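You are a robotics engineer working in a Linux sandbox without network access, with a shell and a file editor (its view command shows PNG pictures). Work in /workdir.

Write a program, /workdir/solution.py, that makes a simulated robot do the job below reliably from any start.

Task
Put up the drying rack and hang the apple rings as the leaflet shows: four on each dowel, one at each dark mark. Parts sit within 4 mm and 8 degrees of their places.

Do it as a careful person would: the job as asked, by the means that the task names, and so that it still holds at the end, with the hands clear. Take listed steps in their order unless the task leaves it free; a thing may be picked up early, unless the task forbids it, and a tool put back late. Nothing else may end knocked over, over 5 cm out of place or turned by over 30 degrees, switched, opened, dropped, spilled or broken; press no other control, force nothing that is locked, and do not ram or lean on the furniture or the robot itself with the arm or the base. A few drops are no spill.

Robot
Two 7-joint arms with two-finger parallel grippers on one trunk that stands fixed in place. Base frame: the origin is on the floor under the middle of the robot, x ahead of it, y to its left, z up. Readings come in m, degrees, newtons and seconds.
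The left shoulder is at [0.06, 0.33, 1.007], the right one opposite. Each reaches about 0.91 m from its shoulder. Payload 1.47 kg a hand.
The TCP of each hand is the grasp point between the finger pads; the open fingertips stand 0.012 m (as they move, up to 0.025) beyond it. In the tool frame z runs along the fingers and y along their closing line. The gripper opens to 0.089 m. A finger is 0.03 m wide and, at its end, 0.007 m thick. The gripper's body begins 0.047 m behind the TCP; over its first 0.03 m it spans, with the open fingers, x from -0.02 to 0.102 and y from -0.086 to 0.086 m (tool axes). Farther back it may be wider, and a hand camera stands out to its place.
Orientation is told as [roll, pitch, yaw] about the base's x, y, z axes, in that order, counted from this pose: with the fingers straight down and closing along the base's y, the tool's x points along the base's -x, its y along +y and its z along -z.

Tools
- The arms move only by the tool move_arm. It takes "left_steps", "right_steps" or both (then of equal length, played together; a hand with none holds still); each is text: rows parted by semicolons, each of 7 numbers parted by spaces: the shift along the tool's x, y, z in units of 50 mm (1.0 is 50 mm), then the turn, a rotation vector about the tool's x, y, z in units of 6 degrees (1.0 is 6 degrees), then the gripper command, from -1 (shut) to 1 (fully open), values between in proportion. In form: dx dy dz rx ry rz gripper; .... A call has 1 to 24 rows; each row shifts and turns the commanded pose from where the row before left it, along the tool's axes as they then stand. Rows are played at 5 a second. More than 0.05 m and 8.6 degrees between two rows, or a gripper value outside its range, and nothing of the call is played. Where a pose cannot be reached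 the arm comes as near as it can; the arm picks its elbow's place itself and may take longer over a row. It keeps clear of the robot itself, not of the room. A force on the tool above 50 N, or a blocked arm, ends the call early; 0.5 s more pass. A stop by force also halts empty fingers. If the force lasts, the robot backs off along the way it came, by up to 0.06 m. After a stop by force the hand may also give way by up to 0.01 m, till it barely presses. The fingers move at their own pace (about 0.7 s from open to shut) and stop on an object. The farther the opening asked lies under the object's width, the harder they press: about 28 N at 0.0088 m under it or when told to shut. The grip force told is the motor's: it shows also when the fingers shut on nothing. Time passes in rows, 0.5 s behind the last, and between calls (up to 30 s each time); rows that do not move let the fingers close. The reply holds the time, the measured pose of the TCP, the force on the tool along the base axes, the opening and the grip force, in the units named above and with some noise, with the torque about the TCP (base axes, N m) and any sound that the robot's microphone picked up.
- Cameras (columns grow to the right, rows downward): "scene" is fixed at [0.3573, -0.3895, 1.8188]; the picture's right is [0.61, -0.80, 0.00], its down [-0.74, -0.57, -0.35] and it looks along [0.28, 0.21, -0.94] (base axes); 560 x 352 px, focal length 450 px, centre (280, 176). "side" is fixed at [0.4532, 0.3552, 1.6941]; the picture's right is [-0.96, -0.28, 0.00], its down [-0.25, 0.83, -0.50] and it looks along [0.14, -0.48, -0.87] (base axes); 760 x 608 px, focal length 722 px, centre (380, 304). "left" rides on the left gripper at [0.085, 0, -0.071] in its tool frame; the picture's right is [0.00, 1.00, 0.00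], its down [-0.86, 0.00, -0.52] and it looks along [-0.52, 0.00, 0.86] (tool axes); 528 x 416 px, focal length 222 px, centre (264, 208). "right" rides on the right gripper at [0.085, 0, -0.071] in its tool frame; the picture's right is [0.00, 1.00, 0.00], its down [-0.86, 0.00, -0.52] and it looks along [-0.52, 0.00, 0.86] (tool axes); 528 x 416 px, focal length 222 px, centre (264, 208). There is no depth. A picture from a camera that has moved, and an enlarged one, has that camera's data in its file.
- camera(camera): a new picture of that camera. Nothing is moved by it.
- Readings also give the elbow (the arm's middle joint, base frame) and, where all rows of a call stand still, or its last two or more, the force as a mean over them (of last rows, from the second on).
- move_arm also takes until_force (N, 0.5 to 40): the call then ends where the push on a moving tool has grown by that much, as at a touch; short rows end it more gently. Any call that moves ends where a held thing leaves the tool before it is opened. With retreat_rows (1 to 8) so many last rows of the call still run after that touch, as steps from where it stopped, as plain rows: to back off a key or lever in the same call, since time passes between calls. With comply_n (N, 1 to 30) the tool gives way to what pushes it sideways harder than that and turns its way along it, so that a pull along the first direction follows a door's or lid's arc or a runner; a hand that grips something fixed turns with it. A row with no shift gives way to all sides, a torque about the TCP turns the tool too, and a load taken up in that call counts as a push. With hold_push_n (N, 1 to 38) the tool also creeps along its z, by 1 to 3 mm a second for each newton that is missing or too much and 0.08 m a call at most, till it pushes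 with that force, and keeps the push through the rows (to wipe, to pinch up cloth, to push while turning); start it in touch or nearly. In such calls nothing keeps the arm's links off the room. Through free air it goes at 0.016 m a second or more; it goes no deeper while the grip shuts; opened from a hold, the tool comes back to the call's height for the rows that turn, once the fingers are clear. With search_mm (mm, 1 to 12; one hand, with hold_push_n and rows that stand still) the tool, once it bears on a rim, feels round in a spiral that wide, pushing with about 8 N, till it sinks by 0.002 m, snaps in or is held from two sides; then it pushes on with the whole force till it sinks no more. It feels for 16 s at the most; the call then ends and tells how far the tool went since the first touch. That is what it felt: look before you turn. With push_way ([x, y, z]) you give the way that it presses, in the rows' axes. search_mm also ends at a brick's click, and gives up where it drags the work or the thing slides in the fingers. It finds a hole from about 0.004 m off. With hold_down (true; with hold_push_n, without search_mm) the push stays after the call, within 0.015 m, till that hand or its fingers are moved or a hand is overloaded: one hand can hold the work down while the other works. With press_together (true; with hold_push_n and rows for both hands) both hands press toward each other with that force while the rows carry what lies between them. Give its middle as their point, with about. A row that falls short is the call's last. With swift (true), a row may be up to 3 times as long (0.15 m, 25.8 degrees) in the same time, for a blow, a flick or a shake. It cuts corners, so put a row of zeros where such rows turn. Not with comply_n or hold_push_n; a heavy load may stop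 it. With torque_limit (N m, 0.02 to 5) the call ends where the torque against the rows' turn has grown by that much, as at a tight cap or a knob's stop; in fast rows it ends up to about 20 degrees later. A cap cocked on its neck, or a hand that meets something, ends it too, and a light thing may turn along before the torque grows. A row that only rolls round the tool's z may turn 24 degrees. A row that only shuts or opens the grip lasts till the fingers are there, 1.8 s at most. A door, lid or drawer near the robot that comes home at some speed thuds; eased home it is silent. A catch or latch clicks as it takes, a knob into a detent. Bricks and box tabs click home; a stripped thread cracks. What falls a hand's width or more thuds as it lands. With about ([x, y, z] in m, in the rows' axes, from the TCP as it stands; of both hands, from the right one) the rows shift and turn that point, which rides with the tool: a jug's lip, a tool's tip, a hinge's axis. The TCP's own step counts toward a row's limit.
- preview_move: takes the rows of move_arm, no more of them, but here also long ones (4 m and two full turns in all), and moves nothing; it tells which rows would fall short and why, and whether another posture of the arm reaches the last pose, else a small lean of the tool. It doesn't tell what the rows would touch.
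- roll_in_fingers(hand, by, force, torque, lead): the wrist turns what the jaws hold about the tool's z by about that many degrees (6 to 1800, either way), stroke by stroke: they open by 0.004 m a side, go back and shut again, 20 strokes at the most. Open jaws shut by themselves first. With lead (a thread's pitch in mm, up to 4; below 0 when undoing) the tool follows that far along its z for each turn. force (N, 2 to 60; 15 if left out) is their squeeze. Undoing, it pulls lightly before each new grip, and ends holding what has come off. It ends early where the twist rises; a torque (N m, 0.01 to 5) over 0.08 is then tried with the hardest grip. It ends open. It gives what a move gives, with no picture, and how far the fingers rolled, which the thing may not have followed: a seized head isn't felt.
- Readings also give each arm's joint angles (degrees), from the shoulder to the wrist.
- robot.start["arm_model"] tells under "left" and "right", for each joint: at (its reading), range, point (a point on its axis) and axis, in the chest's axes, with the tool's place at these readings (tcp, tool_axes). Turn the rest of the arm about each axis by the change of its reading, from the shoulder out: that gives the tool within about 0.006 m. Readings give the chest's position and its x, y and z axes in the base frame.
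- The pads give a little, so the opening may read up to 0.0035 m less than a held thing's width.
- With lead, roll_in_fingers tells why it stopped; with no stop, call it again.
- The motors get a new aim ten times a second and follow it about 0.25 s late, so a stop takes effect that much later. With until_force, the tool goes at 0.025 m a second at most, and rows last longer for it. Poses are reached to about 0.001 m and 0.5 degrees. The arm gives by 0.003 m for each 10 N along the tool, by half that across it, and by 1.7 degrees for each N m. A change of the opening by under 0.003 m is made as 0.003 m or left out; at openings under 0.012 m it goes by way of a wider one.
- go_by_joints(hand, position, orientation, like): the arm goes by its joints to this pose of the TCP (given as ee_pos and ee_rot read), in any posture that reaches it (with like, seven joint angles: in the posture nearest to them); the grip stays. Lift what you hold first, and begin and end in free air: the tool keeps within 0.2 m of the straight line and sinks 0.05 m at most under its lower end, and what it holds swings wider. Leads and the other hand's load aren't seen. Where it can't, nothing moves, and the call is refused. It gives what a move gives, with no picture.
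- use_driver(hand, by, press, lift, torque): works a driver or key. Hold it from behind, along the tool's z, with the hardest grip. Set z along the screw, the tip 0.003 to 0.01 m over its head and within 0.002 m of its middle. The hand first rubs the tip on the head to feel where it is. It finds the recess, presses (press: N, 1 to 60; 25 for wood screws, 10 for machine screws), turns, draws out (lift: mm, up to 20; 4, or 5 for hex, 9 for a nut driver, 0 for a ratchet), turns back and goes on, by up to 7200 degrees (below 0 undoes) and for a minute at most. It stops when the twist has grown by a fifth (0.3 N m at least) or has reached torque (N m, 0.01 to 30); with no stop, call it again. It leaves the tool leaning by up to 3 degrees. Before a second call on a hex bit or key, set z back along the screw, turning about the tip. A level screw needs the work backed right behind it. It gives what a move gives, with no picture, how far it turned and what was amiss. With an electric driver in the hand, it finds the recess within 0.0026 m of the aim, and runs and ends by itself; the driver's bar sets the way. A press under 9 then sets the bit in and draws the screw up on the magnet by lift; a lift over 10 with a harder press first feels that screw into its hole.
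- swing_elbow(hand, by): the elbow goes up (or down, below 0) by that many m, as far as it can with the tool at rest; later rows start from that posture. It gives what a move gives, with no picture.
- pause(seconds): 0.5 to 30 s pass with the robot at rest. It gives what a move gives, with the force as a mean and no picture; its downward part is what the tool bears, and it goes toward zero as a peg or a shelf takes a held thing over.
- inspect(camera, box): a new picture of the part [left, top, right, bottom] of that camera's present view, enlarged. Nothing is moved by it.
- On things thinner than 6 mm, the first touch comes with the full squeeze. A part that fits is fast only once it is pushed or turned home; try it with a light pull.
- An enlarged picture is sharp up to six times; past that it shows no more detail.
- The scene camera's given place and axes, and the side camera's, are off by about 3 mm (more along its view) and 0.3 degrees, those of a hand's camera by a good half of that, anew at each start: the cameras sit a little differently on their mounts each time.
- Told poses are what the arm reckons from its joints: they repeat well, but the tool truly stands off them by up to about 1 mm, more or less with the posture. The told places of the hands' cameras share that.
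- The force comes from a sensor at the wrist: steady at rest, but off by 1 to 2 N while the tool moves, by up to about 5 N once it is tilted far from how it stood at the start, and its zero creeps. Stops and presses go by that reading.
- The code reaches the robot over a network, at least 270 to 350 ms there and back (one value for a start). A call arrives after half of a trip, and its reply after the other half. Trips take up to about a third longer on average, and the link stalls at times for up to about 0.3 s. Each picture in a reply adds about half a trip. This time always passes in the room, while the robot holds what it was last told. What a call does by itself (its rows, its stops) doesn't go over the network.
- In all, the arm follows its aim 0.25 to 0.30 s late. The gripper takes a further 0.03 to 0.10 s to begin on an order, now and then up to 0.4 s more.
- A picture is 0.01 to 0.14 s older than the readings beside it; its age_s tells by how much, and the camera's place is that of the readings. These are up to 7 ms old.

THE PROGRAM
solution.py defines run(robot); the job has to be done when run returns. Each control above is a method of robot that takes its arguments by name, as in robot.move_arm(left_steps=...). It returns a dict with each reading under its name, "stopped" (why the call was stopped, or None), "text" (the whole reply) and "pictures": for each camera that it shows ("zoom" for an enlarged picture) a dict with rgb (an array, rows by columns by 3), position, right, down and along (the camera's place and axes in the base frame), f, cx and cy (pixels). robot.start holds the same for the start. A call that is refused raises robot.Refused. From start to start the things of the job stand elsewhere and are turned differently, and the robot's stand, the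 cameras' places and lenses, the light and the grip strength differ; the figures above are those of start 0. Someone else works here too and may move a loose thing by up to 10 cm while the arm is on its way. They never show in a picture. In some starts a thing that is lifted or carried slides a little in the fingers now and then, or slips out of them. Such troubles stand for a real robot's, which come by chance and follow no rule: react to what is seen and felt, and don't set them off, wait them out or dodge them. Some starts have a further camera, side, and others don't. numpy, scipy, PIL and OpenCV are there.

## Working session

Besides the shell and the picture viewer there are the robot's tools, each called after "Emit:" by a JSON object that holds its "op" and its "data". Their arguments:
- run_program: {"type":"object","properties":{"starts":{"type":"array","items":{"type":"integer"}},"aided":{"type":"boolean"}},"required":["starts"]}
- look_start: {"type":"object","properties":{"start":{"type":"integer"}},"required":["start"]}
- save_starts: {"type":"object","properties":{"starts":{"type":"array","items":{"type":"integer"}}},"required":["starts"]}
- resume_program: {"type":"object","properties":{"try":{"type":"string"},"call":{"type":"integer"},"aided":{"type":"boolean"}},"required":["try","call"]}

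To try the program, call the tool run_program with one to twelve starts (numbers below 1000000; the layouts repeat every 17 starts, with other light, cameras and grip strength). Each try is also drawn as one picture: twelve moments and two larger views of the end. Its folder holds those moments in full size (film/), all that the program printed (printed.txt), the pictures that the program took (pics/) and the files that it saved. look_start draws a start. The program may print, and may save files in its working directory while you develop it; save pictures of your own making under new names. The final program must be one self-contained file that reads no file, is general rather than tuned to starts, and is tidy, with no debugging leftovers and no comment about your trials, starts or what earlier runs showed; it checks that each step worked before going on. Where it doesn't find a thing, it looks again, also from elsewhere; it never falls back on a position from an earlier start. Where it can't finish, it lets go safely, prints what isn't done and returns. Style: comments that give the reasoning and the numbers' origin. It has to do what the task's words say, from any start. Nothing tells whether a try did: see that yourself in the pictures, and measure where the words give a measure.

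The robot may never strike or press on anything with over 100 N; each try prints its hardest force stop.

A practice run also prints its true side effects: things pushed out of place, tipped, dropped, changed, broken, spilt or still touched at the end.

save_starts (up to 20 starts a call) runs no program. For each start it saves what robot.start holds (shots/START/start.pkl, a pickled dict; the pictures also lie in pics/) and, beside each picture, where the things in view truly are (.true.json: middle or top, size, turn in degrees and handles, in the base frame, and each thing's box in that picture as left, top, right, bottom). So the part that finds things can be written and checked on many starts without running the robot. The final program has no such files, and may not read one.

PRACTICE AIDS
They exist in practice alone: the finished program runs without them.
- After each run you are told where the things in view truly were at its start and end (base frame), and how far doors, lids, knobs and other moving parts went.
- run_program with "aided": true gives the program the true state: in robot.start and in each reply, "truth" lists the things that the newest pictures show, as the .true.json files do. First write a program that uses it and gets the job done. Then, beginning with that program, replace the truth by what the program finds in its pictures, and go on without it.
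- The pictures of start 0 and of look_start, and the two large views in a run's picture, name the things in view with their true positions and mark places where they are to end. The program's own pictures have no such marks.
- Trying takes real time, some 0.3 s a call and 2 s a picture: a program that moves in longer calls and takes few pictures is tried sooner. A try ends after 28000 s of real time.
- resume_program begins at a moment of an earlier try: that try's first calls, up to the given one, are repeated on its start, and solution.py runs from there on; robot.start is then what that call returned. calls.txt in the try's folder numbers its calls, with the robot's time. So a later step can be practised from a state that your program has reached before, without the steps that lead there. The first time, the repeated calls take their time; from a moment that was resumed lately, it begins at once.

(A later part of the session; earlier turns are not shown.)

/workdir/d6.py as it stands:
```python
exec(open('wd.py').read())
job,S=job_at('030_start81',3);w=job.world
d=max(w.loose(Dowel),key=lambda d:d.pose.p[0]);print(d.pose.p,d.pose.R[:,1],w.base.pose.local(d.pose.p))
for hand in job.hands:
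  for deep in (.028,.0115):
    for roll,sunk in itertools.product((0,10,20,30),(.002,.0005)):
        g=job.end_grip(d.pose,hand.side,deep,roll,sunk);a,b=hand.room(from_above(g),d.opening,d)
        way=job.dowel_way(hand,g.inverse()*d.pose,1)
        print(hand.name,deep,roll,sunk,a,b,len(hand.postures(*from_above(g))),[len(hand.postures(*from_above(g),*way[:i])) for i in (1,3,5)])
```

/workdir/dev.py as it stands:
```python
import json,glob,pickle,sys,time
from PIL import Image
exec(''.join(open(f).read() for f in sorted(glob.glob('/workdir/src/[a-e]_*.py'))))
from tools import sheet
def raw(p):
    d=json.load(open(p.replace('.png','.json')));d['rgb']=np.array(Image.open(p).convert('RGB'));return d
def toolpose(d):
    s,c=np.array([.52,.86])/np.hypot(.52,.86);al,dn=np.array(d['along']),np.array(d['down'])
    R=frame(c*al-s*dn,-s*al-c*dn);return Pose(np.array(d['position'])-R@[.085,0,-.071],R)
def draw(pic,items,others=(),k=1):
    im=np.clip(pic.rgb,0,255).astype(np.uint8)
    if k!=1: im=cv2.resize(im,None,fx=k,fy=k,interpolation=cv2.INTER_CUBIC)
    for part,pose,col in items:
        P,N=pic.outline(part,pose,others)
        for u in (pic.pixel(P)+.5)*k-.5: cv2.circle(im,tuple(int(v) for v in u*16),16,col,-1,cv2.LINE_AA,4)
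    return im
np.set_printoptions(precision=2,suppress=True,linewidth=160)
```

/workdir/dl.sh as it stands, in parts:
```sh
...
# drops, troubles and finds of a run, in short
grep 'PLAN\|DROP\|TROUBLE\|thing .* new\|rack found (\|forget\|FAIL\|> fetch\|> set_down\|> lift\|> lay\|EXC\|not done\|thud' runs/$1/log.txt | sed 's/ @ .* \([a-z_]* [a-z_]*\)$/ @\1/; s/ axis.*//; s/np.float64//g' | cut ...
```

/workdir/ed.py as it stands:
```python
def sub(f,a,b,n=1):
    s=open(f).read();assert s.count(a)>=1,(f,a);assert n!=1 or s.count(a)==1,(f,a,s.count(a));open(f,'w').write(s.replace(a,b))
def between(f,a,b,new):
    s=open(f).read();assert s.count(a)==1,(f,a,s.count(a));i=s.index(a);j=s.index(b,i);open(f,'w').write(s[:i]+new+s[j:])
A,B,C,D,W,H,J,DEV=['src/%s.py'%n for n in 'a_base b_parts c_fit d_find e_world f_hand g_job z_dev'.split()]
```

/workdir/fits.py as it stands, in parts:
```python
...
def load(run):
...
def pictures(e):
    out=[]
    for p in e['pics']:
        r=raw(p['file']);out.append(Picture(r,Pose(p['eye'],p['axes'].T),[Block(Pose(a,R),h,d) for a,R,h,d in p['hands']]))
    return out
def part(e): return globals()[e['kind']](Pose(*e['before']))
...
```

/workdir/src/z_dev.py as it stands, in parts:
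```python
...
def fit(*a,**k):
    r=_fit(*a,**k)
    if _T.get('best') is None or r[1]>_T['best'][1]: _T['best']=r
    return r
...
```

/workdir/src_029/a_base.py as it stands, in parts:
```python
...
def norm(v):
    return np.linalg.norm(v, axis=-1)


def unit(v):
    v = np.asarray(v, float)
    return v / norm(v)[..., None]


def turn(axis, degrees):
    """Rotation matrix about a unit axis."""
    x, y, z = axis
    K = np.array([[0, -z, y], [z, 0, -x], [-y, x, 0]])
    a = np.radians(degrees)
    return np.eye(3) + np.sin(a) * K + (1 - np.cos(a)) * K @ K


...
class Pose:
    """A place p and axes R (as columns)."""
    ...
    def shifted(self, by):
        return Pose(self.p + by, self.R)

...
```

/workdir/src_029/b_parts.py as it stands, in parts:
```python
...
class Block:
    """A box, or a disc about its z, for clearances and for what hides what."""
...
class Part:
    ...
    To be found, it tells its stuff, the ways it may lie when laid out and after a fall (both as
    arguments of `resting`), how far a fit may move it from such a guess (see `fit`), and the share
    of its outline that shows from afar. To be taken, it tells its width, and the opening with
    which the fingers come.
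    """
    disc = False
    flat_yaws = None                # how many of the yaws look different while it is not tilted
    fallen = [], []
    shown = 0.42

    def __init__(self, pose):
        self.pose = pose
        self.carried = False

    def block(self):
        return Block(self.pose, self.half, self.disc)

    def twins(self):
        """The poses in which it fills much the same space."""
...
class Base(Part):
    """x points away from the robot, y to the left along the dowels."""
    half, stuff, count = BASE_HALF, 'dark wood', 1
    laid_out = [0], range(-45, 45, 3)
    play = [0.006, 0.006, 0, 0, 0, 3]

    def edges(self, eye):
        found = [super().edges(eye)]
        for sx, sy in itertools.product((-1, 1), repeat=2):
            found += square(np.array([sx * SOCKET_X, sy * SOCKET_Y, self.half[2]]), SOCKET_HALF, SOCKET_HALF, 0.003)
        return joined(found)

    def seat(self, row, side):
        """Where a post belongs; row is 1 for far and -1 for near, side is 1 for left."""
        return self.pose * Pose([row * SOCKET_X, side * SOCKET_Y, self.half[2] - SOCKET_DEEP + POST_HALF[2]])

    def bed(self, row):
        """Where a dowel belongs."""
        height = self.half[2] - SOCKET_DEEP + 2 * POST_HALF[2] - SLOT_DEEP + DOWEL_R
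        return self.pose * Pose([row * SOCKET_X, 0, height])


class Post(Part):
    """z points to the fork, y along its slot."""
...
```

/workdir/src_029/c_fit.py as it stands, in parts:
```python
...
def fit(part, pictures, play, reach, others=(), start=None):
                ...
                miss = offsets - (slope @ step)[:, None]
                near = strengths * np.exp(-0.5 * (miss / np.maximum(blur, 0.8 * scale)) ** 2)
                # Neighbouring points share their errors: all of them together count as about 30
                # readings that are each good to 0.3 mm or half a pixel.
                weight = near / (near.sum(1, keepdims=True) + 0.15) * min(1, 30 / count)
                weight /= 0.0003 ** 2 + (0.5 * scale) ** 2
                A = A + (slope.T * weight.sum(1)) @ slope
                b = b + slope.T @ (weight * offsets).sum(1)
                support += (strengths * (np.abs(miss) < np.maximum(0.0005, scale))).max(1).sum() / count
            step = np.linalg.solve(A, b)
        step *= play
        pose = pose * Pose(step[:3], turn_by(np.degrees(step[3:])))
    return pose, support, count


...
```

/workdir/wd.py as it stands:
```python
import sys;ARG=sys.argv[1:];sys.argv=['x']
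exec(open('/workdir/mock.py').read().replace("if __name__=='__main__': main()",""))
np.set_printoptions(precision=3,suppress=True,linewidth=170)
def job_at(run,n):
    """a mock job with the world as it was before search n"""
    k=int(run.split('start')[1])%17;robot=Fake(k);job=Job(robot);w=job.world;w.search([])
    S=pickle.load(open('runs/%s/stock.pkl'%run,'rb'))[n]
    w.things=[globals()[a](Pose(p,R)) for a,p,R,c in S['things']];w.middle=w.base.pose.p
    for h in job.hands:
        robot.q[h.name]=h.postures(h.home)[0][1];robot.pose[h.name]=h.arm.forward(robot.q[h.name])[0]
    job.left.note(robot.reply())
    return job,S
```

```bash
cd /workdir; sed -i "s/030_start81',3/030_start81',5/" d6.py; python d6.py | awk 'NR==1||NR%2==0';  grep  "find_base_again" runs/02[89]*/log.txt runs/030*/log.txt | grep " Base " | awk '$8<0.62' | cut -c6-150
```

```text
[ 0.755 -0.073  0.873] [-0.046  0.999 -0.004] [ 0.037 -0.014  0.113]
left 0.028 0 0.002 [0.03  0.019] [0.17 0.11] 0 [0, 0, 0]
left 0.028 10 0.002 [0.03  0.017] [0.167 0.107] 1 [1, 1, 1]
left 0.028 20 0.002 [0.03  0.014] [0.165 0.105] 1 [1, 1, 1]
left 0.028 30 0.002 [0.03  0.013] [0.164 0.104] 1 [1, 1, 1]
left 0.0115 0 0.002 [0.03  0.023] [0.17 0.11] 0 [0, 0, 0]
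left 0.0115 10 0.002 [0.03  0.021] [0.167 0.107] 1 [1, 1, 1]
left 0.0115 20 0.002 [0.03  0.019] [0.165 0.105] 1 [1, 1, 1]
left 0.0115 30 0.002 [0.03  0.017] [0.163 0.103] 1 [1, 1, 1]
right 0.028 0 0.002 [0.028 0.028] [0.171 0.111] 0 [0, 0, 0]
right 0.028 10 0.002 [0.03  0.027] [0.168 0.108] 1 [1, 1, 0]
right 0.028 20 0.002 [0.03  0.024] [0.166 0.106] 1 [1, 1, 0]
right 0.028 30 0.002 [0.03  0.022] [0.165 0.105] 1 [1, 1, 0]
right 0.0115 0 0.002 [0.026 0.026] [0.171 0.111] 0 [0, 0, 0]
right 0.0115 10 0.002 [0.03 0.03] [0.168 0.108] 1 [1, 1, 0]
right 0.0115 20 0.002 [0.03 0.03] [0.166 0.106] 1 [1, 1, 0]
right 0.0115 30 0.002 [0.03  0.028] [0.165 0.105] 1 [1, 1, 0]
028_start61/log.txt:  261   m18 find_base_again m Base FAIL 0.34 81 moved [6.6 3.1 0.0] 0.4 err [6.3 2.9 0.0] true -96.0 0 axis [6.1 83.9 0.0]
028_start61/log.txt:  275   m21 find_base_again m Base FAIL 0.44 78 moved [5.4 2.1 0.0] 0.0 err [4.8 1.9 0.0] true -96.0 0 axis [5.8 84.2 0.0]
028_start61/log.txt:  302   m27 find_base_again m Base FAIL 0.53 78 moved [6.0 1.9 0.0] 0.0 err [5.4 2.0 0.0] true -96.0 0 axis [5.8 84.2 0.0]
028_start61/log.txt:  315   m30 find_base_again m Base FAIL 0.47 78 moved [5.4 1.7 0.0] 0.0 err [5.0 1.3 0.0] true -96.0 0 axis [5.8 84.2 0.0]
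028_start61/log.txt:  327   m33 find_base_again m Base FAIL 0.52 77 moved [5.2 1.1 0.0] 0.1 err [4.6 1.5 0.0] true -96.0 0 axis [5.9 84.1 0.0]
028_start62/log.txt:  254   m23 find_base_again m Base FAIL 0.59 106 moved [1.9 5.1 0.0] 0.2 err [-0.1 4.8 0.0] true -86.0 0 axis [-3.6 86.4 0.0]
028_start62/log.txt:  267   m26 find_base_again m Base FAIL 0.52 109 moved [1.3 7.8 0.0] 0.0 err [-0.4 7.1 0.0] true -86.0 0 axis [-3.4 86.6 0.0]
028_start64/log.txt:  628   m56 find_base_again m Base ok 0.61 103 moved [-1.4 -0.9 0.0] 0.1 err [-0.4 -1.0 0.0] true -88.0 0 axis [-2.6 87.4 0.0
030_start78/log.txt:   61   m3 find_base_again m Base FAIL 0.56 65 moved [-0.4 -1.2 0.0] 0.2 err [0.3 -0.7 0.0] true -96.0 0 axis [5.4 84.6 0.0]
030_start78/log.txt:   74   m6 find_base_again m Base FAIL 0.60 62 moved [-0.4 -1.2 0.0] 0.1 err [0.0 -0.2 0.0] true -96.0 0 axis [5.4 84.6 0.0]
```

```bash
cd /workdir; sed -i "s/d=max(w.loose(Dowel),key=lambda d:d.pose.p\[0\])/d=min(w.loose(Dowel),key=lambda d:d.pose.p[2]);w.forget(*[x for x in w.things if x.pose.p[2]>.85])/" d6.py; python d6.py | awk 'NR==1||NR%2==0'; python fits.py 030_start78:3,6
```

```text
    1   forget ('Dowel', '[754.6 -73.1 872.8]') ('Ring', '[754.6 -46.1 873.7]') ('Ring', '[757.5 -137.4 867.2]') ('Ring', '[755.5 -94.9 867.0]') <module>
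[ 0.654 -0.108  0.774] [-0.066  0.998 -0.   ] [-0.065 -0.045  0.014]
left 0.028 0 0.0005 [ 0.008 -0.007] [0.073 0.013] 1 [1, 1, 1]
left 0.028 10 0.0005 [ 0.009 -0.005] [0.07 0.01] 1 [1, 1, 1]
left 0.028 20 0.0005 [ 0.01  -0.005] [0.068 0.008] 2 [2, 2, 1]
left 0.028 30 0.0005 [ 0.011 -0.002] [0.067 0.007] 2 [2, 2, 1]
left 0.0115 0 0.0005 [ 0.    -0.007] [0.073 0.013] 1 [1, 1, 1]
left 0.0115 10 0.0005 [ 0.001 -0.007] [0.07 0.01] 1 [1, 1, 1]
left 0.0115 20 0.0005 [ 0.001 -0.003] [0.068 0.008] 2 [2, 2, 1]
left 0.0115 30 0.0005 [ 0.001 -0.002] [0.067 0.007] 2 [2, 2, 1]
right 0.028 0 0.0005 [ 0.03  -0.002] [0.073 0.007] 1 [1, 1, 0]
right 0.028 10 0.0005 [ 0.03  -0.004] [0.07  0.004] 2 [2, 2, 1]
right 0.028 20 0.0005 [ 0.03  -0.004] [0.068 0.002] 2 [2, 2, 1]
right 0.028 30 0.0005 [ 0.03  -0.004] [0.067 0.001] 2 [2, 2, 1]
right 0.0115 0 0.0005 [ 0.03  -0.002] [0.073 0.007] 1 [1, 1, 0]
right 0.0115 10 0.0005 [ 0.03  -0.004] [0.07  0.004] 2 [2, 2, 1]
right 0.0115 20 0.0005 [ 0.03  -0.004] [0.068 0.002] 2 [2, 2, 1]
right 0.0115 30 0.0005 [ 0.03  -0.004] [0.067 0.001] 2 [2, 2, 1]
```

View /workdir/pics/f.png

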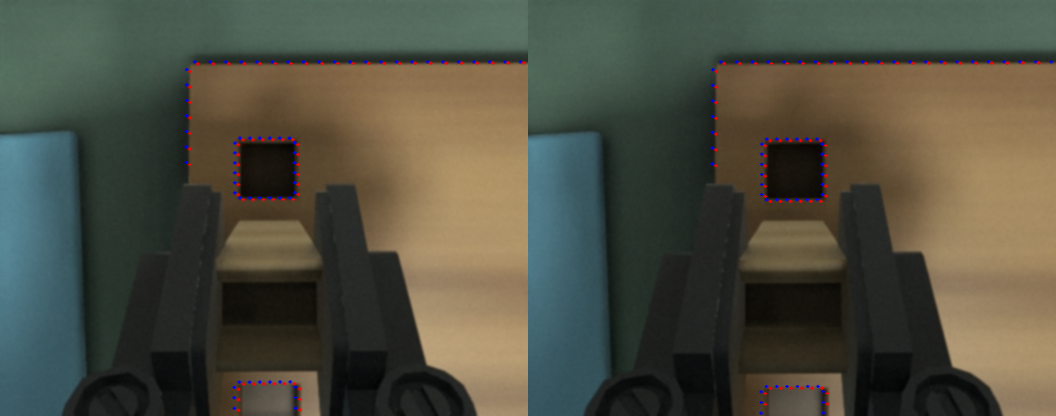

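```bash
cd /workdir; cat fits.py; python - <<'E'
from ed import *
sub(C,"np.abs(miss) < np.maximum(0.0005, scale)","np.abs(miss) < np.maximum(part.blur, scale)")
sub(B,"    shown = 0.42\n","    shown = 0.42\n    blur = 0.0005                   # how far a true edge may lie from the model's\n")
sub(B,"""    laid_out = [0], range(-45, 45, 3)
""","""    laid_out = [0], range(-45, 45, 3)
    blur = 0.0009                   # its edges are rounded
""")
E
cat > t2.py <<'E'
from dev import *
import fits
g=np.random.default_rng(0)
ok=[];bad=[];fl=[]
for run in ['030_start78','029_start67','029_start70','029_start75','030_start82','028_start64']:
    for e in fits.load(run):
        if e['who']=='find_base_again' and len(ok)<200:
            P=fits.pictures(e);O=[Block(Pose(a,R),h,d) for a,R,h,d in e['others']];b=Pose(*e['before'])
            p,s,c=fit(Base(b),P,e['play'],.004,O);ok.append((round(s,2),round(e['support'],2)))
            d=unit(np.r_[g.normal(size=2),0])*g.uniform(.005,.015) if g.random()<.5 else b.R[:,g.integers(2)]*g.uniform(.005,.015)
            q,s,c=fit(Base(b.shifted(d)),P,e['play'],.004,O)
            if norm(q.p-p.p)>.002: bad.append(round(s,2))
        if e['who']=='look_closely' and e['kind']=='Post' and e['truth'] and e['truth']['tilt']<5:
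            P=fits.pictures(e);O=[Block(Pose(a,R),h,d) for a,R,h,d in e['others']];a=Pose(*e['after'])
            r=[fit(Post(a*Pose([0,0,0],turn(X,f)@turn(Z,z))),P,e['play'],.004,O)[1:] for f,z in((0,0),(180,0),(180,90))]
            fl.append(' '.join('%.2f/%d'%x for x in r))
print(sorted(ok)[:12]);print(sorted(bad)[-12:],len(bad));print(*fl,sep=' | ')
E
python t2.py 2>&1 | tail -5 | sed 's/np.float64//g'
```

```text
from dev import *
import os
def load(run):
    L=pickle.load(open('runs/%s/fits.pkl'%run,'rb'));J={}
    for f in glob.glob('runs/%s/pics/*.json'%run):
        if f.endswith('true.json'): continue
        d=json.load(open(f));J[f]=d
    for e in L:
        for p in e['pics']:
            c=[f for f,d in J.items() if abs(d['f']-p['f'])<.06 and norm(np.array(d['position'])-p['told'])<2e-4 and ('cx' not in p or abs(d['cx']-p['cx'])+abs(d['cy']-p['cy'])<.2)]
            p['file']=sorted(c)[0].replace('.json','.png') if c else None
    return L
def pictures(e):
    out=[]
    for p in e['pics']:
        r=raw(p['file']);out.append(Picture(r,Pose(p['eye'],p['axes'].T),[Block(Pose(a,R),h,d) for a,R,h,d in p['hands']]))
    return out
def part(e): return globals()[e['kind']](Pose(*e['before']))
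def others(e): return [Block(Pose(a,R),h,d) for a,R,h,d in e['others']]
def show(e,pose=None):
    P=part(e);return [draw(p,[(P,P.pose,(0,0,255)),(P,pose or Pose(*e['after']),(255,0,0))],others(e)) for p in pictures(e)]
if __name__=='__main__':
    ims=[];cache={}
    for a in sys.argv[1:]:
        run,ns=a.split(':');L=cache.setdefault(run,load(run))
        for n in ns.split(','): ims+=show(L[int(n)])
    sheet(ims,min(3,len(ims)),'pics/f.png',1 if len(ims)<3 else .85)
[((0.61), (0.61)), ((0.69), (0.79)), ((0.71), (0.85)), ((0.72), (0.72)), ((0.72), (0.72)), ((0.72), (0.79)), ((0.72), (0.81)), ((0.73), (0.73)), ((0.73), (0.73)), ((0.73), (0.73)), ((0.74), (0.74)), ((0.74), (0.74))]
[(0.52), (0.53), (0.54), (0.57), (0.57), (0.58), (0.58), (0.59), (0.59), (0.6), (0.69), (0.71)] 86
0.83/66 0.84/53 0.75/54 | 0.83/66 0.80/53 0.70/54 | 0.82/79 0.71/68 0.62/70 | 0.78/66 0.73/53 0.65/54 | 0.82/76 0.78/61 0.66/63 | 0.83/76 0.78/61 0.65/63 | 0.86/66 0.71/53 0.59/54 | 0.82/75 0.69/60 0.63/62 | 0.83/74 0.81/60 0.69/62 | 0.84/75 0.76/60 0.65/62 | 0.79/76 0.70/61 0.61/63 | 0.79/79 0.66/68 0.55/71 | 0.82/74 0.79/59 0.71/61 | 0.81/75 0.74/60 0.63/62 | 0.88/68 0.89/55 0.82/56 | 0.85/76 0.74/62 0.66/64 | 0.85/75 0.80/60 0.68/62 | 0.85/68 0.83/54 0.76/55 | 0.83/75 0.77/60 0.66/62 | 0.87/47 0.67/36 0.67/36 | 0.91/38 0.80/36 0.80/36 | 0.81/79 0.69/68 0.64/70 | 0.78/75 0.75/60 0.64/62 | 0.90/61 0.76/49 0.76/49 | 0.77/75 0.67/60 0.56/62 | 0.83/79 0.77/68 0.64/70 | 0.85/76 0.82/61 0.74/63 | 0.86/75 0.74/61 0.64/62
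```

```bash
cd /workdir && cat build.sh && ./build.sh && wc -l src/*.py solution.py
```

```text
#!/bin/bash
cd /workdir
if [ "$1" = final ]; then cat src/[a-y]_*.py > solution.py; else cat src/[a-z]_*.py > solution.py; fi
python -m py_compile solution.py && wc -l solution.py
2237 solution.py
   135 src/a_base.py
   295 src/b_parts.py
   115 src/c_fit.py
    94 src/d_find.py
   217 src/e_world.py
   540 src/f_hand.py
   691 src/g_job.py
   150 src/z_dev.py
  2237 solution.py
  4474 total
```

```bash
cd /workdir && cat src/a_base.py src/b_parts.py
```

```text
"""Put up the apple-ring drying rack: four posts, then the far and the near dowel with four rings each.

The rings cannot pass the posts, so a dowel is threaded in the air, as the leaflet draws it: one
hand holds it by an end, the other slides the rings to the marks, and it is then laid in the forks.
Everything is found with the hand cameras, by fitting the parts' known outlines to the pictures.
Lengths are in m, angles in degrees, places in the base frame unless said otherwise.
"""
import collections
import itertools
from functools import partial

import cv2
import numpy as np
from scipy.optimize import linprog
from scipy.spatial.transform import Rotation

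X, Y, Z = np.eye(3)

# Sizes of the kit, measured in enlarged pictures of the hand cameras.
TABLE = 0.75
MAT_HALF = np.array([0.0875, 0.0875, 0.003])
REST_HALF, REST_SEAT = np.array([0.036, 0.081, 0.0095]), 0.014      # the dowels' stand, and its notches' height
BASE_HALF = np.array([0.072, 0.130, 0.010])
SOCKET_X, SOCKET_Y, SOCKET_HALF, SOCKET_DEEP = 0.038, 0.105, 0.0095, 0.015
POST_HALF = np.array([0.009, 0.009, 0.043])
SLOT_HALF, SLOT_MOUTH, SLOT_DEEP = 0.0047, 0.0067, 0.012
DOWEL_HALF, DOWEL_R, DOWEL_TAPER, DOWEL_END_R = 0.128, 0.004, 0.003, 0.0025
MARKS, MARK_HALF = (-0.063, -0.021, 0.021, 0.063), 0.002
RING_R, FLESH_R, HOLE_R, RING_HALF = 0.0288, 0.0279, 0.0099, 0.0045
HANG = HOLE_R - DOWEL_R             # how far a ring's middle hangs under the dowel's axis
RING_GIVE = 0.004                   # asked so far under its width, the fingers hold a ring gently (about 6 N)
ROWS = SIDES = (1, -1)              # far and near; left and right


class Trouble(Exception):
    """A step did not work; the job looks around and takes it up again."""


# ---------------------------------------------------------------- poses

def norm(v):
    return np.linalg.norm(v, axis=-1)


def unit(v):
    v = np.asarray(v, float)
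    return v / norm(v)[..., None]


def turn(axis, degrees):
    """Rotation matrix about a unit axis."""
    x, y, z = axis
    K = np.array([[0, -z, y], [z, 0, -x], [-y, x, 0]])
    a = np.radians(degrees)
    return np.eye(3) + np.sin(a) * K + (1 - np.cos(a)) * K @ K


def turn_of(R):
    """Rotation vector of a matrix, in degrees."""
    return np.degrees(Rotation.from_matrix(R).as_rotvec())


def turn_by(vector):
    return Rotation.from_rotvec(np.radians(vector)).as_matrix()


def frame(z, x):
    """Axes with the given z, and x as near to the given one as can be."""
    z = unit(z)
    x = unit(x - z * (x @ z))
    return np.column_stack([x, np.cross(z, x), z])


def pointing(axis, way):
    return axis if axis @ way >= 0 else -axis


def heading_of(v):
    return np.degrees(np.arctan2(v[1], v[0]))


def angle_between(a, b):
    return np.degrees(np.arccos(np.clip(unit(a) @ unit(b), -1, 1)))


def leaning(heading, tilt):
    """Tool axes with the fingers tilted from straight down toward a heading, the camera on top."""
    return turn(Z, heading) @ turn(Y, -tilt) @ np.diag([1.0, -1.0, -1.0])


class Pose:
    """A place p and axes R (as columns)."""

    def __init__(self, p, R=np.eye(3)):
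        self.p, self.R = np.array(p, float), R

    def __mul__(self, other):
        return Pose(self.at(other.p), self.R @ other.R)

    def at(self, local):
        return self.p + np.asarray(local) @ self.R.T

    def local(self, points):
        return (points - self.p) @ self.R

    def inverse(self):
        return Pose(-self.p @ self.R, self.R.T)

    def shifted(self, by):
        return Pose(self.p + by, self.R)

    def turned(self, R, about):
        return Pose(about + R @ (self.p - about), R @ self.R)

    def squared(self, way):
        """Turned on the spot until that axis which is nearest to a direction lies along it."""
        axis = pointing(self.R[:, np.abs(way @ self.R).argmax()], way)
        return self.turned(turn(unit(np.cross(axis, way) + 1e-12), angle_between(axis, way)), self.p)

    def toward(self, other, share):
        return Pose(self.p + share * (other.p - self.p), self.R @ turn_by(share * turn_of(self.R.T @ other.R)))

    def gap_to(self, other):
        """Distance and angle to another pose."""
        return norm(other.p - self.p), norm(turn_of(self.R.T @ other.R))

    def is_near(self, other, distance, angle):
        return bool(np.all(np.less(self.gap_to(other), (distance, angle))))


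def placing(local, R, place):
    """The pose with axes R whose point `local` lies at `place`."""
    return Pose(place - R @ np.asarray(local), R)


# ---------------------------------------------------------------- shapes

class Block:
    """A box, or a disc about its z, for clearances and for what hides what."""

    def __init__(self, pose, half, disc=False):
        self.pose, self.half, self.disc = pose, np.array(half, float), disc

    def moved(self, pose):
        return Block(pose * self.pose, self.half, self.disc)

    def distance(self, points):
        q = np.abs(self.pose.local(points))
        if self.disc:
            q = np.stack([norm(q[..., :2]), q[..., 2]], -1) - self.half[1:]
        else:
            q = q - self.half
        return norm(np.maximum(q, 0)) + np.minimum(q.max(-1), 0)

    def hides(self, eye, points, margin):
        start = self.pose.local(eye)
        way = self.pose.local(points) - start
        way[np.abs(way) < 1e-9] = 1e-9
        a, b = (-self.half - margin - start) / way, (self.half + margin - start) / way
        enter, leave = np.minimum(a, b).max(1), np.maximum(a, b).min(1)
        hit = (enter < leave) & (enter < 1) & (leave > 0)
        if self.disc:
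            ends = [start[:2] + t[:, None] * way[:, :2] for t in (enter, (enter + leave) / 2, leave)]
            hit &= norm(np.array(ends)).min(0) < self.half[0] + margin
        return hit

    def skin(self, spacing):
        """Points spread over the surface."""
        if self.disc:
            rim = circle(self.half[0], 0, 32)[0]
            return self.pose.at(np.vstack([rim + self.half[2] * Z, rim - self.half[2] * Z]))
        ticks = [np.linspace(-1, 1, int(np.ceil(2 * h / spacing)) + 1) for h in self.half]
        grid = np.stack(np.meshgrid(*ticks), -1).reshape(-1, 3)
        return self.pose.at(grid[np.abs(grid).max(1) == 1] * self.half)


def span(x, y, z):
    """The block between the given bounds."""
    bounds = np.array([x, y, z], float)
    return Block(Pose(bounds.mean(1)), np.abs(bounds[:, 1] - bounds[:, 0]) / 2)


def line(a, b, spacing):
    """Points along a straight edge, clear of its corners, with its direction at each."""
    a, b = np.array(a, float), np.array(b, float)
    count = max(1, int(round(norm(b - a) / spacing)))
    return a + np.outer((np.arange(count) + 0.5) / count, b - a), np.tile(unit(b - a), (count, 1))


def circle(radius, z, count):
    a = 2 * np.pi * np.arange(count) / count
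    out = np.column_stack([np.cos(a), np.sin(a), 0 * a])
    return radius * out + z * Z, np.cross(Z, out)


def joined(edges):
    return np.vstack([e[0] for e in edges]), np.vstack([e[1] for e in edges])


def only(edge, keep):
    return edge[0][keep], edge[1][keep]


def square(centre, hx, hy, spacing):
    corners = [centre + [sx * hx, sy * hy, 0] for sx, sy in ((1, 1), (-1, 1), (-1, -1), (1, -1))]
    return [line(corners[i - 1], corners[i], spacing) for i in range(4)]


def resting(part, floors, yaws, tilts=(0,)):
    """Poses over the origin in which a part, tilted about its x, touches a floor so high over the table."""
    for floor, tilt in itertools.product(floors, tilts):
        for yaw in yaws if tilt else yaws[:part.flat_yaws]:
            R = turn(Z, yaw) @ turn(X, tilt)
            yield Pose((TABLE + floor + np.abs(R[2]) @ part.half) * Z, R)


class Part:
    """A thing on the table. `edges(eye)` gives the edges seen from there, all in its own frame.

    To be found, it tells its stuff, the ways it may lie when laid out and after a fall (both as
    arguments of `resting`), how far a fit may move it from such a guess (see `fit`), and the share
    of its outline that shows from afar. To be taken, it tells its width, and the opening with
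    which the fingers come.
    """
    disc = False
    flat_yaws = None                # how many of the yaws look different while it is not tilted
    fallen = [], []
    shown = 0.42
    blur = 0.0005                   # how far a true edge may lie from the model's

    def __init__(self, pose):
        self.pose = pose
        self.carried = False

    def block(self):
        return Block(self.pose, self.half, self.disc)

    def twins(self):
        """The poses in which it fills much the same space."""
        return [self.pose]

    def edges(self, eye):
        hx, hy, hz = self.half
        found = square(hz * Z, hx, hy, 0.005)
        for edge, out, reach in zip(square(-hz * Z, hx, hy, 0.01), (X, Y, -X, -Y), (hx, hy, hx, hy)):
            if eye @ out > reach:
                found.append(edge)
        return joined(found)


class Mat(Part):
    half, stuff, count = MAT_HALF, 'mat', 2
    laid_out = [0], range(0, 90, 4)
    play = [0.006, 0.006, 0, 0, 0, 3]


class Base(Part):
    """x points away from the robot, y to the left along the dowels."""
    half, stuff, count = BASE_HALF, 'dark wood', 1
    laid_out = [0], range(-45, 45, 3)
    blur = 0.0009                   # its edges are rounded
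    play = [0.006, 0.006, 0, 0, 0, 3]

    def edges(self, eye):
        found = [super().edges(eye)]
        for sx, sy in itertools.product((-1, 1), repeat=2):
            found += square(np.array([sx * SOCKET_X, sy * SOCKET_Y, self.half[2]]), SOCKET_HALF, SOCKET_HALF, 0.003)
        return joined(found)

    def seat(self, row, side):
        """Where a post belongs; row is 1 for far and -1 for near, side is 1 for left."""
        return self.pose * Pose([row * SOCKET_X, side * SOCKET_Y, self.half[2] - SOCKET_DEEP + POST_HALF[2]])

    def bed(self, row):
        """Where a dowel belongs."""
        height = self.half[2] - SOCKET_DEEP + 2 * POST_HALF[2] - SLOT_DEEP + DOWEL_R
        return self.pose * Pose([row * SOCKET_X, 0, height])


class Post(Part):
    """z points to the fork, y along its slot."""
    half, stuff, count = POST_HALF, 'light wood', 4
    width, opening = 2 * POST_HALF[0], 0.028
    flat_yaws = 1
    laid_out = [0], [0]
    fallen = [0.003, 0.02], range(0, 360, 10), (0, 90, 77, 60)
    shown = 0.35                    # its faces all have one colour
    play_in_rack = [0.001, 0.001, 0.001, 1, 1, 2]

    @property
    def upright(self):
        return self.pose.R[2, 2] > 0.99

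    @property
    def play(self):
        return [0.004, 0.004, 0.002, 0, 0, 8] if self.upright else [0.004, 0.004, 0.004, 6, 6, 6]

    def twins(self):
        turns = itertools.product([0], range(0, 180, 15)) if self.upright else itertools.product((0, 180), (0, 90))
        return [self.pose * Pose(np.zeros(3), turn(X, flip) @ turn(Z, roll)) for flip, roll in turns]

    def edges(self, eye):
        h, _, top = self.half
        floor, flare, foot = top - SLOT_DEEP, top - 0.004, -top + 0.0015       # the foot is chamfered
        facing = {(axis, s): s * eye[axis] > h for axis in (0, 1) for s in (-1, 1)}
        found = []
        for sx, sy in itertools.product((-1, 1), repeat=2):
            if facing[0, sx] or facing[1, sy]:
                found.append(line([sx * h, sy * h, foot], [sx * h, sy * h, top], 0.004))
            if eye[2] > top or facing[1, sy]:
                found.append(line([sx * SLOT_HALF, sy * h, flare], [sx * SLOT_MOUTH, sy * h, top], 0.002))
            if facing[1, sy] or eye[2] > top:
                found.append(line([sx * SLOT_HALF, sy * h, floor], [sx * SLOT_HALF, sy * h, flare], 0.003))
        for s in (-1, 1):
            if eye[2] > top or facing[0, s]:
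                found.append(line([s * h, -h, top], [s * h, h, top], 0.002))
            if eye[2] > top and s * eye[0] > SLOT_HALF:
                found.append(line([s * SLOT_HALF, -h, flare], [s * SLOT_HALF, h, flare], 0.002))
            if facing[1, s] or eye[2] > top:
                found.append(line([-SLOT_HALF, s * h, floor], [SLOT_HALF, s * h, floor], 0.002))
            if facing[0, s] or eye[2] < top:
                found.append(line([s * h, -h, foot], [s * h, h, foot], 0.002))
            if facing[1, s] or eye[2] < top:
                found.append(line([-h, s * h, foot], [h, s * h, foot], 0.002))
        found = joined(found)
        solid = [span((-h, h), (-h, h), (foot, floor))]
        solid += [span((s * SLOT_MOUTH, s * h), (-h, h), (floor, top)) for s in (-1, 1)]
        return only(found, ~np.any([b.hides(eye, found[0], -0.0002) for b in solid], 0))


class Dowel(Part):
    """y runs along it."""
    half, stuff, count = np.array([DOWEL_R, DOWEL_HALF, DOWEL_R]), 'light wood', 2
    width, opening = 2 * DOWEL_R, 0.018
    laid_out = [REST_SEAT], range(-45, 45, 2)
    fallen = [0.003, 0.02], range(-90, 90, 3), (0, 5, -5, 14, -14)
    play = [0.004, 0.006, 0.004, 2, 0, 2]
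    play_in_rack = [0.001, 0.004, 0.0003, 0, 0, 0.5]

    def hanging(self, toward_left, askew=0):
        """The pose of a ring that hangs so far from the middle."""
        along = pointing(self.pose.R[:, 1], Y)
        return Pose(self.pose.p + toward_left * along - HANG * Z, turn(Z, askew) @ frame(along, Z))

    def station_of(self, place):
        return pointing(self.pose.R[:, 1], Y) @ (place - self.pose.p)

    def edges(self, eye):
        front = unit(eye * [1, 0, 1])
        across = np.cross(Y, front)
        end = DOWEL_HALF - DOWEL_TAPER
        found = [line(s * DOWEL_R * across - end * Y, s * DOWEL_R * across + end * Y, 0.004) for s in (-1, 1)]
        for y, a in itertools.product(np.add.outer(MARKS, (-MARK_HALF, MARK_HALF)).ravel(), (-0.7, -0.25, 0.25, 0.7)):
            out = np.cos(a) * front + np.sin(a) * across
            found.append(([y * Y + DOWEL_R * out], [np.cross(Y, out)]))
        for s, a in itertools.product((-1, 1), (-0.5, -0.17, 0.17, 0.5)):
            # The outline of an end is its near rim, or its far rim where the end face is seen.
            out = (-1 if s * eye[1] > DOWEL_HALF else 1) * np.cos(a) * front + np.sin(a) * across
            found.append(([s * DOWEL_HALF * Y + DOWEL_END_R * out], [np.cross(Y, out)]))
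        return joined(found)


class Tip(Part):
    """A dowel's end face and the chamfer round it, seen end-on; z points out of the dowel."""

    def edges(self, eye):
        return joined([circle(DOWEL_END_R, 0, 24), circle(DOWEL_R, -DOWEL_TAPER, 12)])


class Ring(Part):
    """z is its axis."""
    half, stuff, count = np.array([RING_R, RING_R, RING_HALF]), 'apple', 8
    width, opening = 2 * RING_R, 2 * RING_R + 0.012
    disc, flat_yaws = True, 1
    laid_out = [0.004], [0]
    fallen = [0.003, 0.02], range(0, 360, 30), (0, 22, 45, 70, 90)
    shown = 0.55
    play = [0.004, 0.004, 0.004, 8, 8, 0]
    play_in_rack = [0.0005, 0.001, 0.004, 8, 1.5, 0]

    def edges(self, eye):
        near = RING_HALF * np.sign(eye[2])
        found = []
        for z in (near, -near):
            rim = circle(RING_R, z, 60)
            peel_seen = np.sum(unit(eye - rim[0]) * unit(rim[0] * [1, 1, 0]), 1) > 0.1
            if z == near and abs(eye[2]) > 0.1 * norm(eye):
                found += [only(rim, ~peel_seen), circle(FLESH_R, z, 60), circle(HOLE_R, z, 30)]
            else:
                found.append(only(rim, peel_seen))
        return joined(found)


def fingertip(gap):
    """How far the tips stand beyond the TCP: 12 mm when open, and they swing on 55 mm links."""
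    return np.sqrt(0.055 ** 2 - (gap / 2 - 0.0089) ** 2) - 0.030


class Fingertips(Part):
    """The two tips as the hand's own camera sees them, in tool axes."""

    def __init__(self, pose, gap):
        super().__init__(pose)
        self.gap = gap

    def edges(self, eye):
        tip, g = fingertip(self.gap), self.gap / 2
        found = []
        for s in (-1, 1):
            found += [line([0.015, s * (g + 0.0074), tip - 0.003], [0.015, s * (g + 0.0074), tip - 0.013], 0.001),
                      line([0.0141, s * (g + 0.002), tip - 0.0009], [0.0141, s * (g + 0.0065), tip - 0.0009], 0.0005)]
        return joined(found)


def hand_blocks(gap):
    """The gripper in tool axes, from the stated sizes and from pictures of it."""
    tip, g = fingertip(gap), gap / 2
    blocks = []
    for s in (-1, 1):
        blocks += [span((-0.015, 0.015), (s * g, s * (g + 0.007)), (tip - 0.039, tip)),
                   span((-0.008, 0.008), (s * g, s * (g + 0.012)), (tip - 0.055, tip - 0.005)),
                   span((-0.014, 0.014), (s * g, s * (g + 0.024)), (tip - 0.060, tip - 0.036)),
                   span((-0.014, 0.014), (0, s * (0.052 + 0.38 * gap)), (-0.075, -0.038))]
    return blocks + [span((-0.025, 0.025), (-0.05, 0.05), (-0.11, -0.047)),      # body
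                     span((-0.04, 0.04), (-0.05, 0.05), (-0.25, -0.11)),         # wrist
                     span((-0.058, 0), (-0.019, 0.019), (-0.125, -0.082)),       # connector
                     Block(Pose([0.091, 0, -0.081], turn(Y, -31)), [0.014] * 3),  # camera
                     span((0.03, 0.1), (-0.008, 0.008), (-0.16, -0.09))]         # its rod
```

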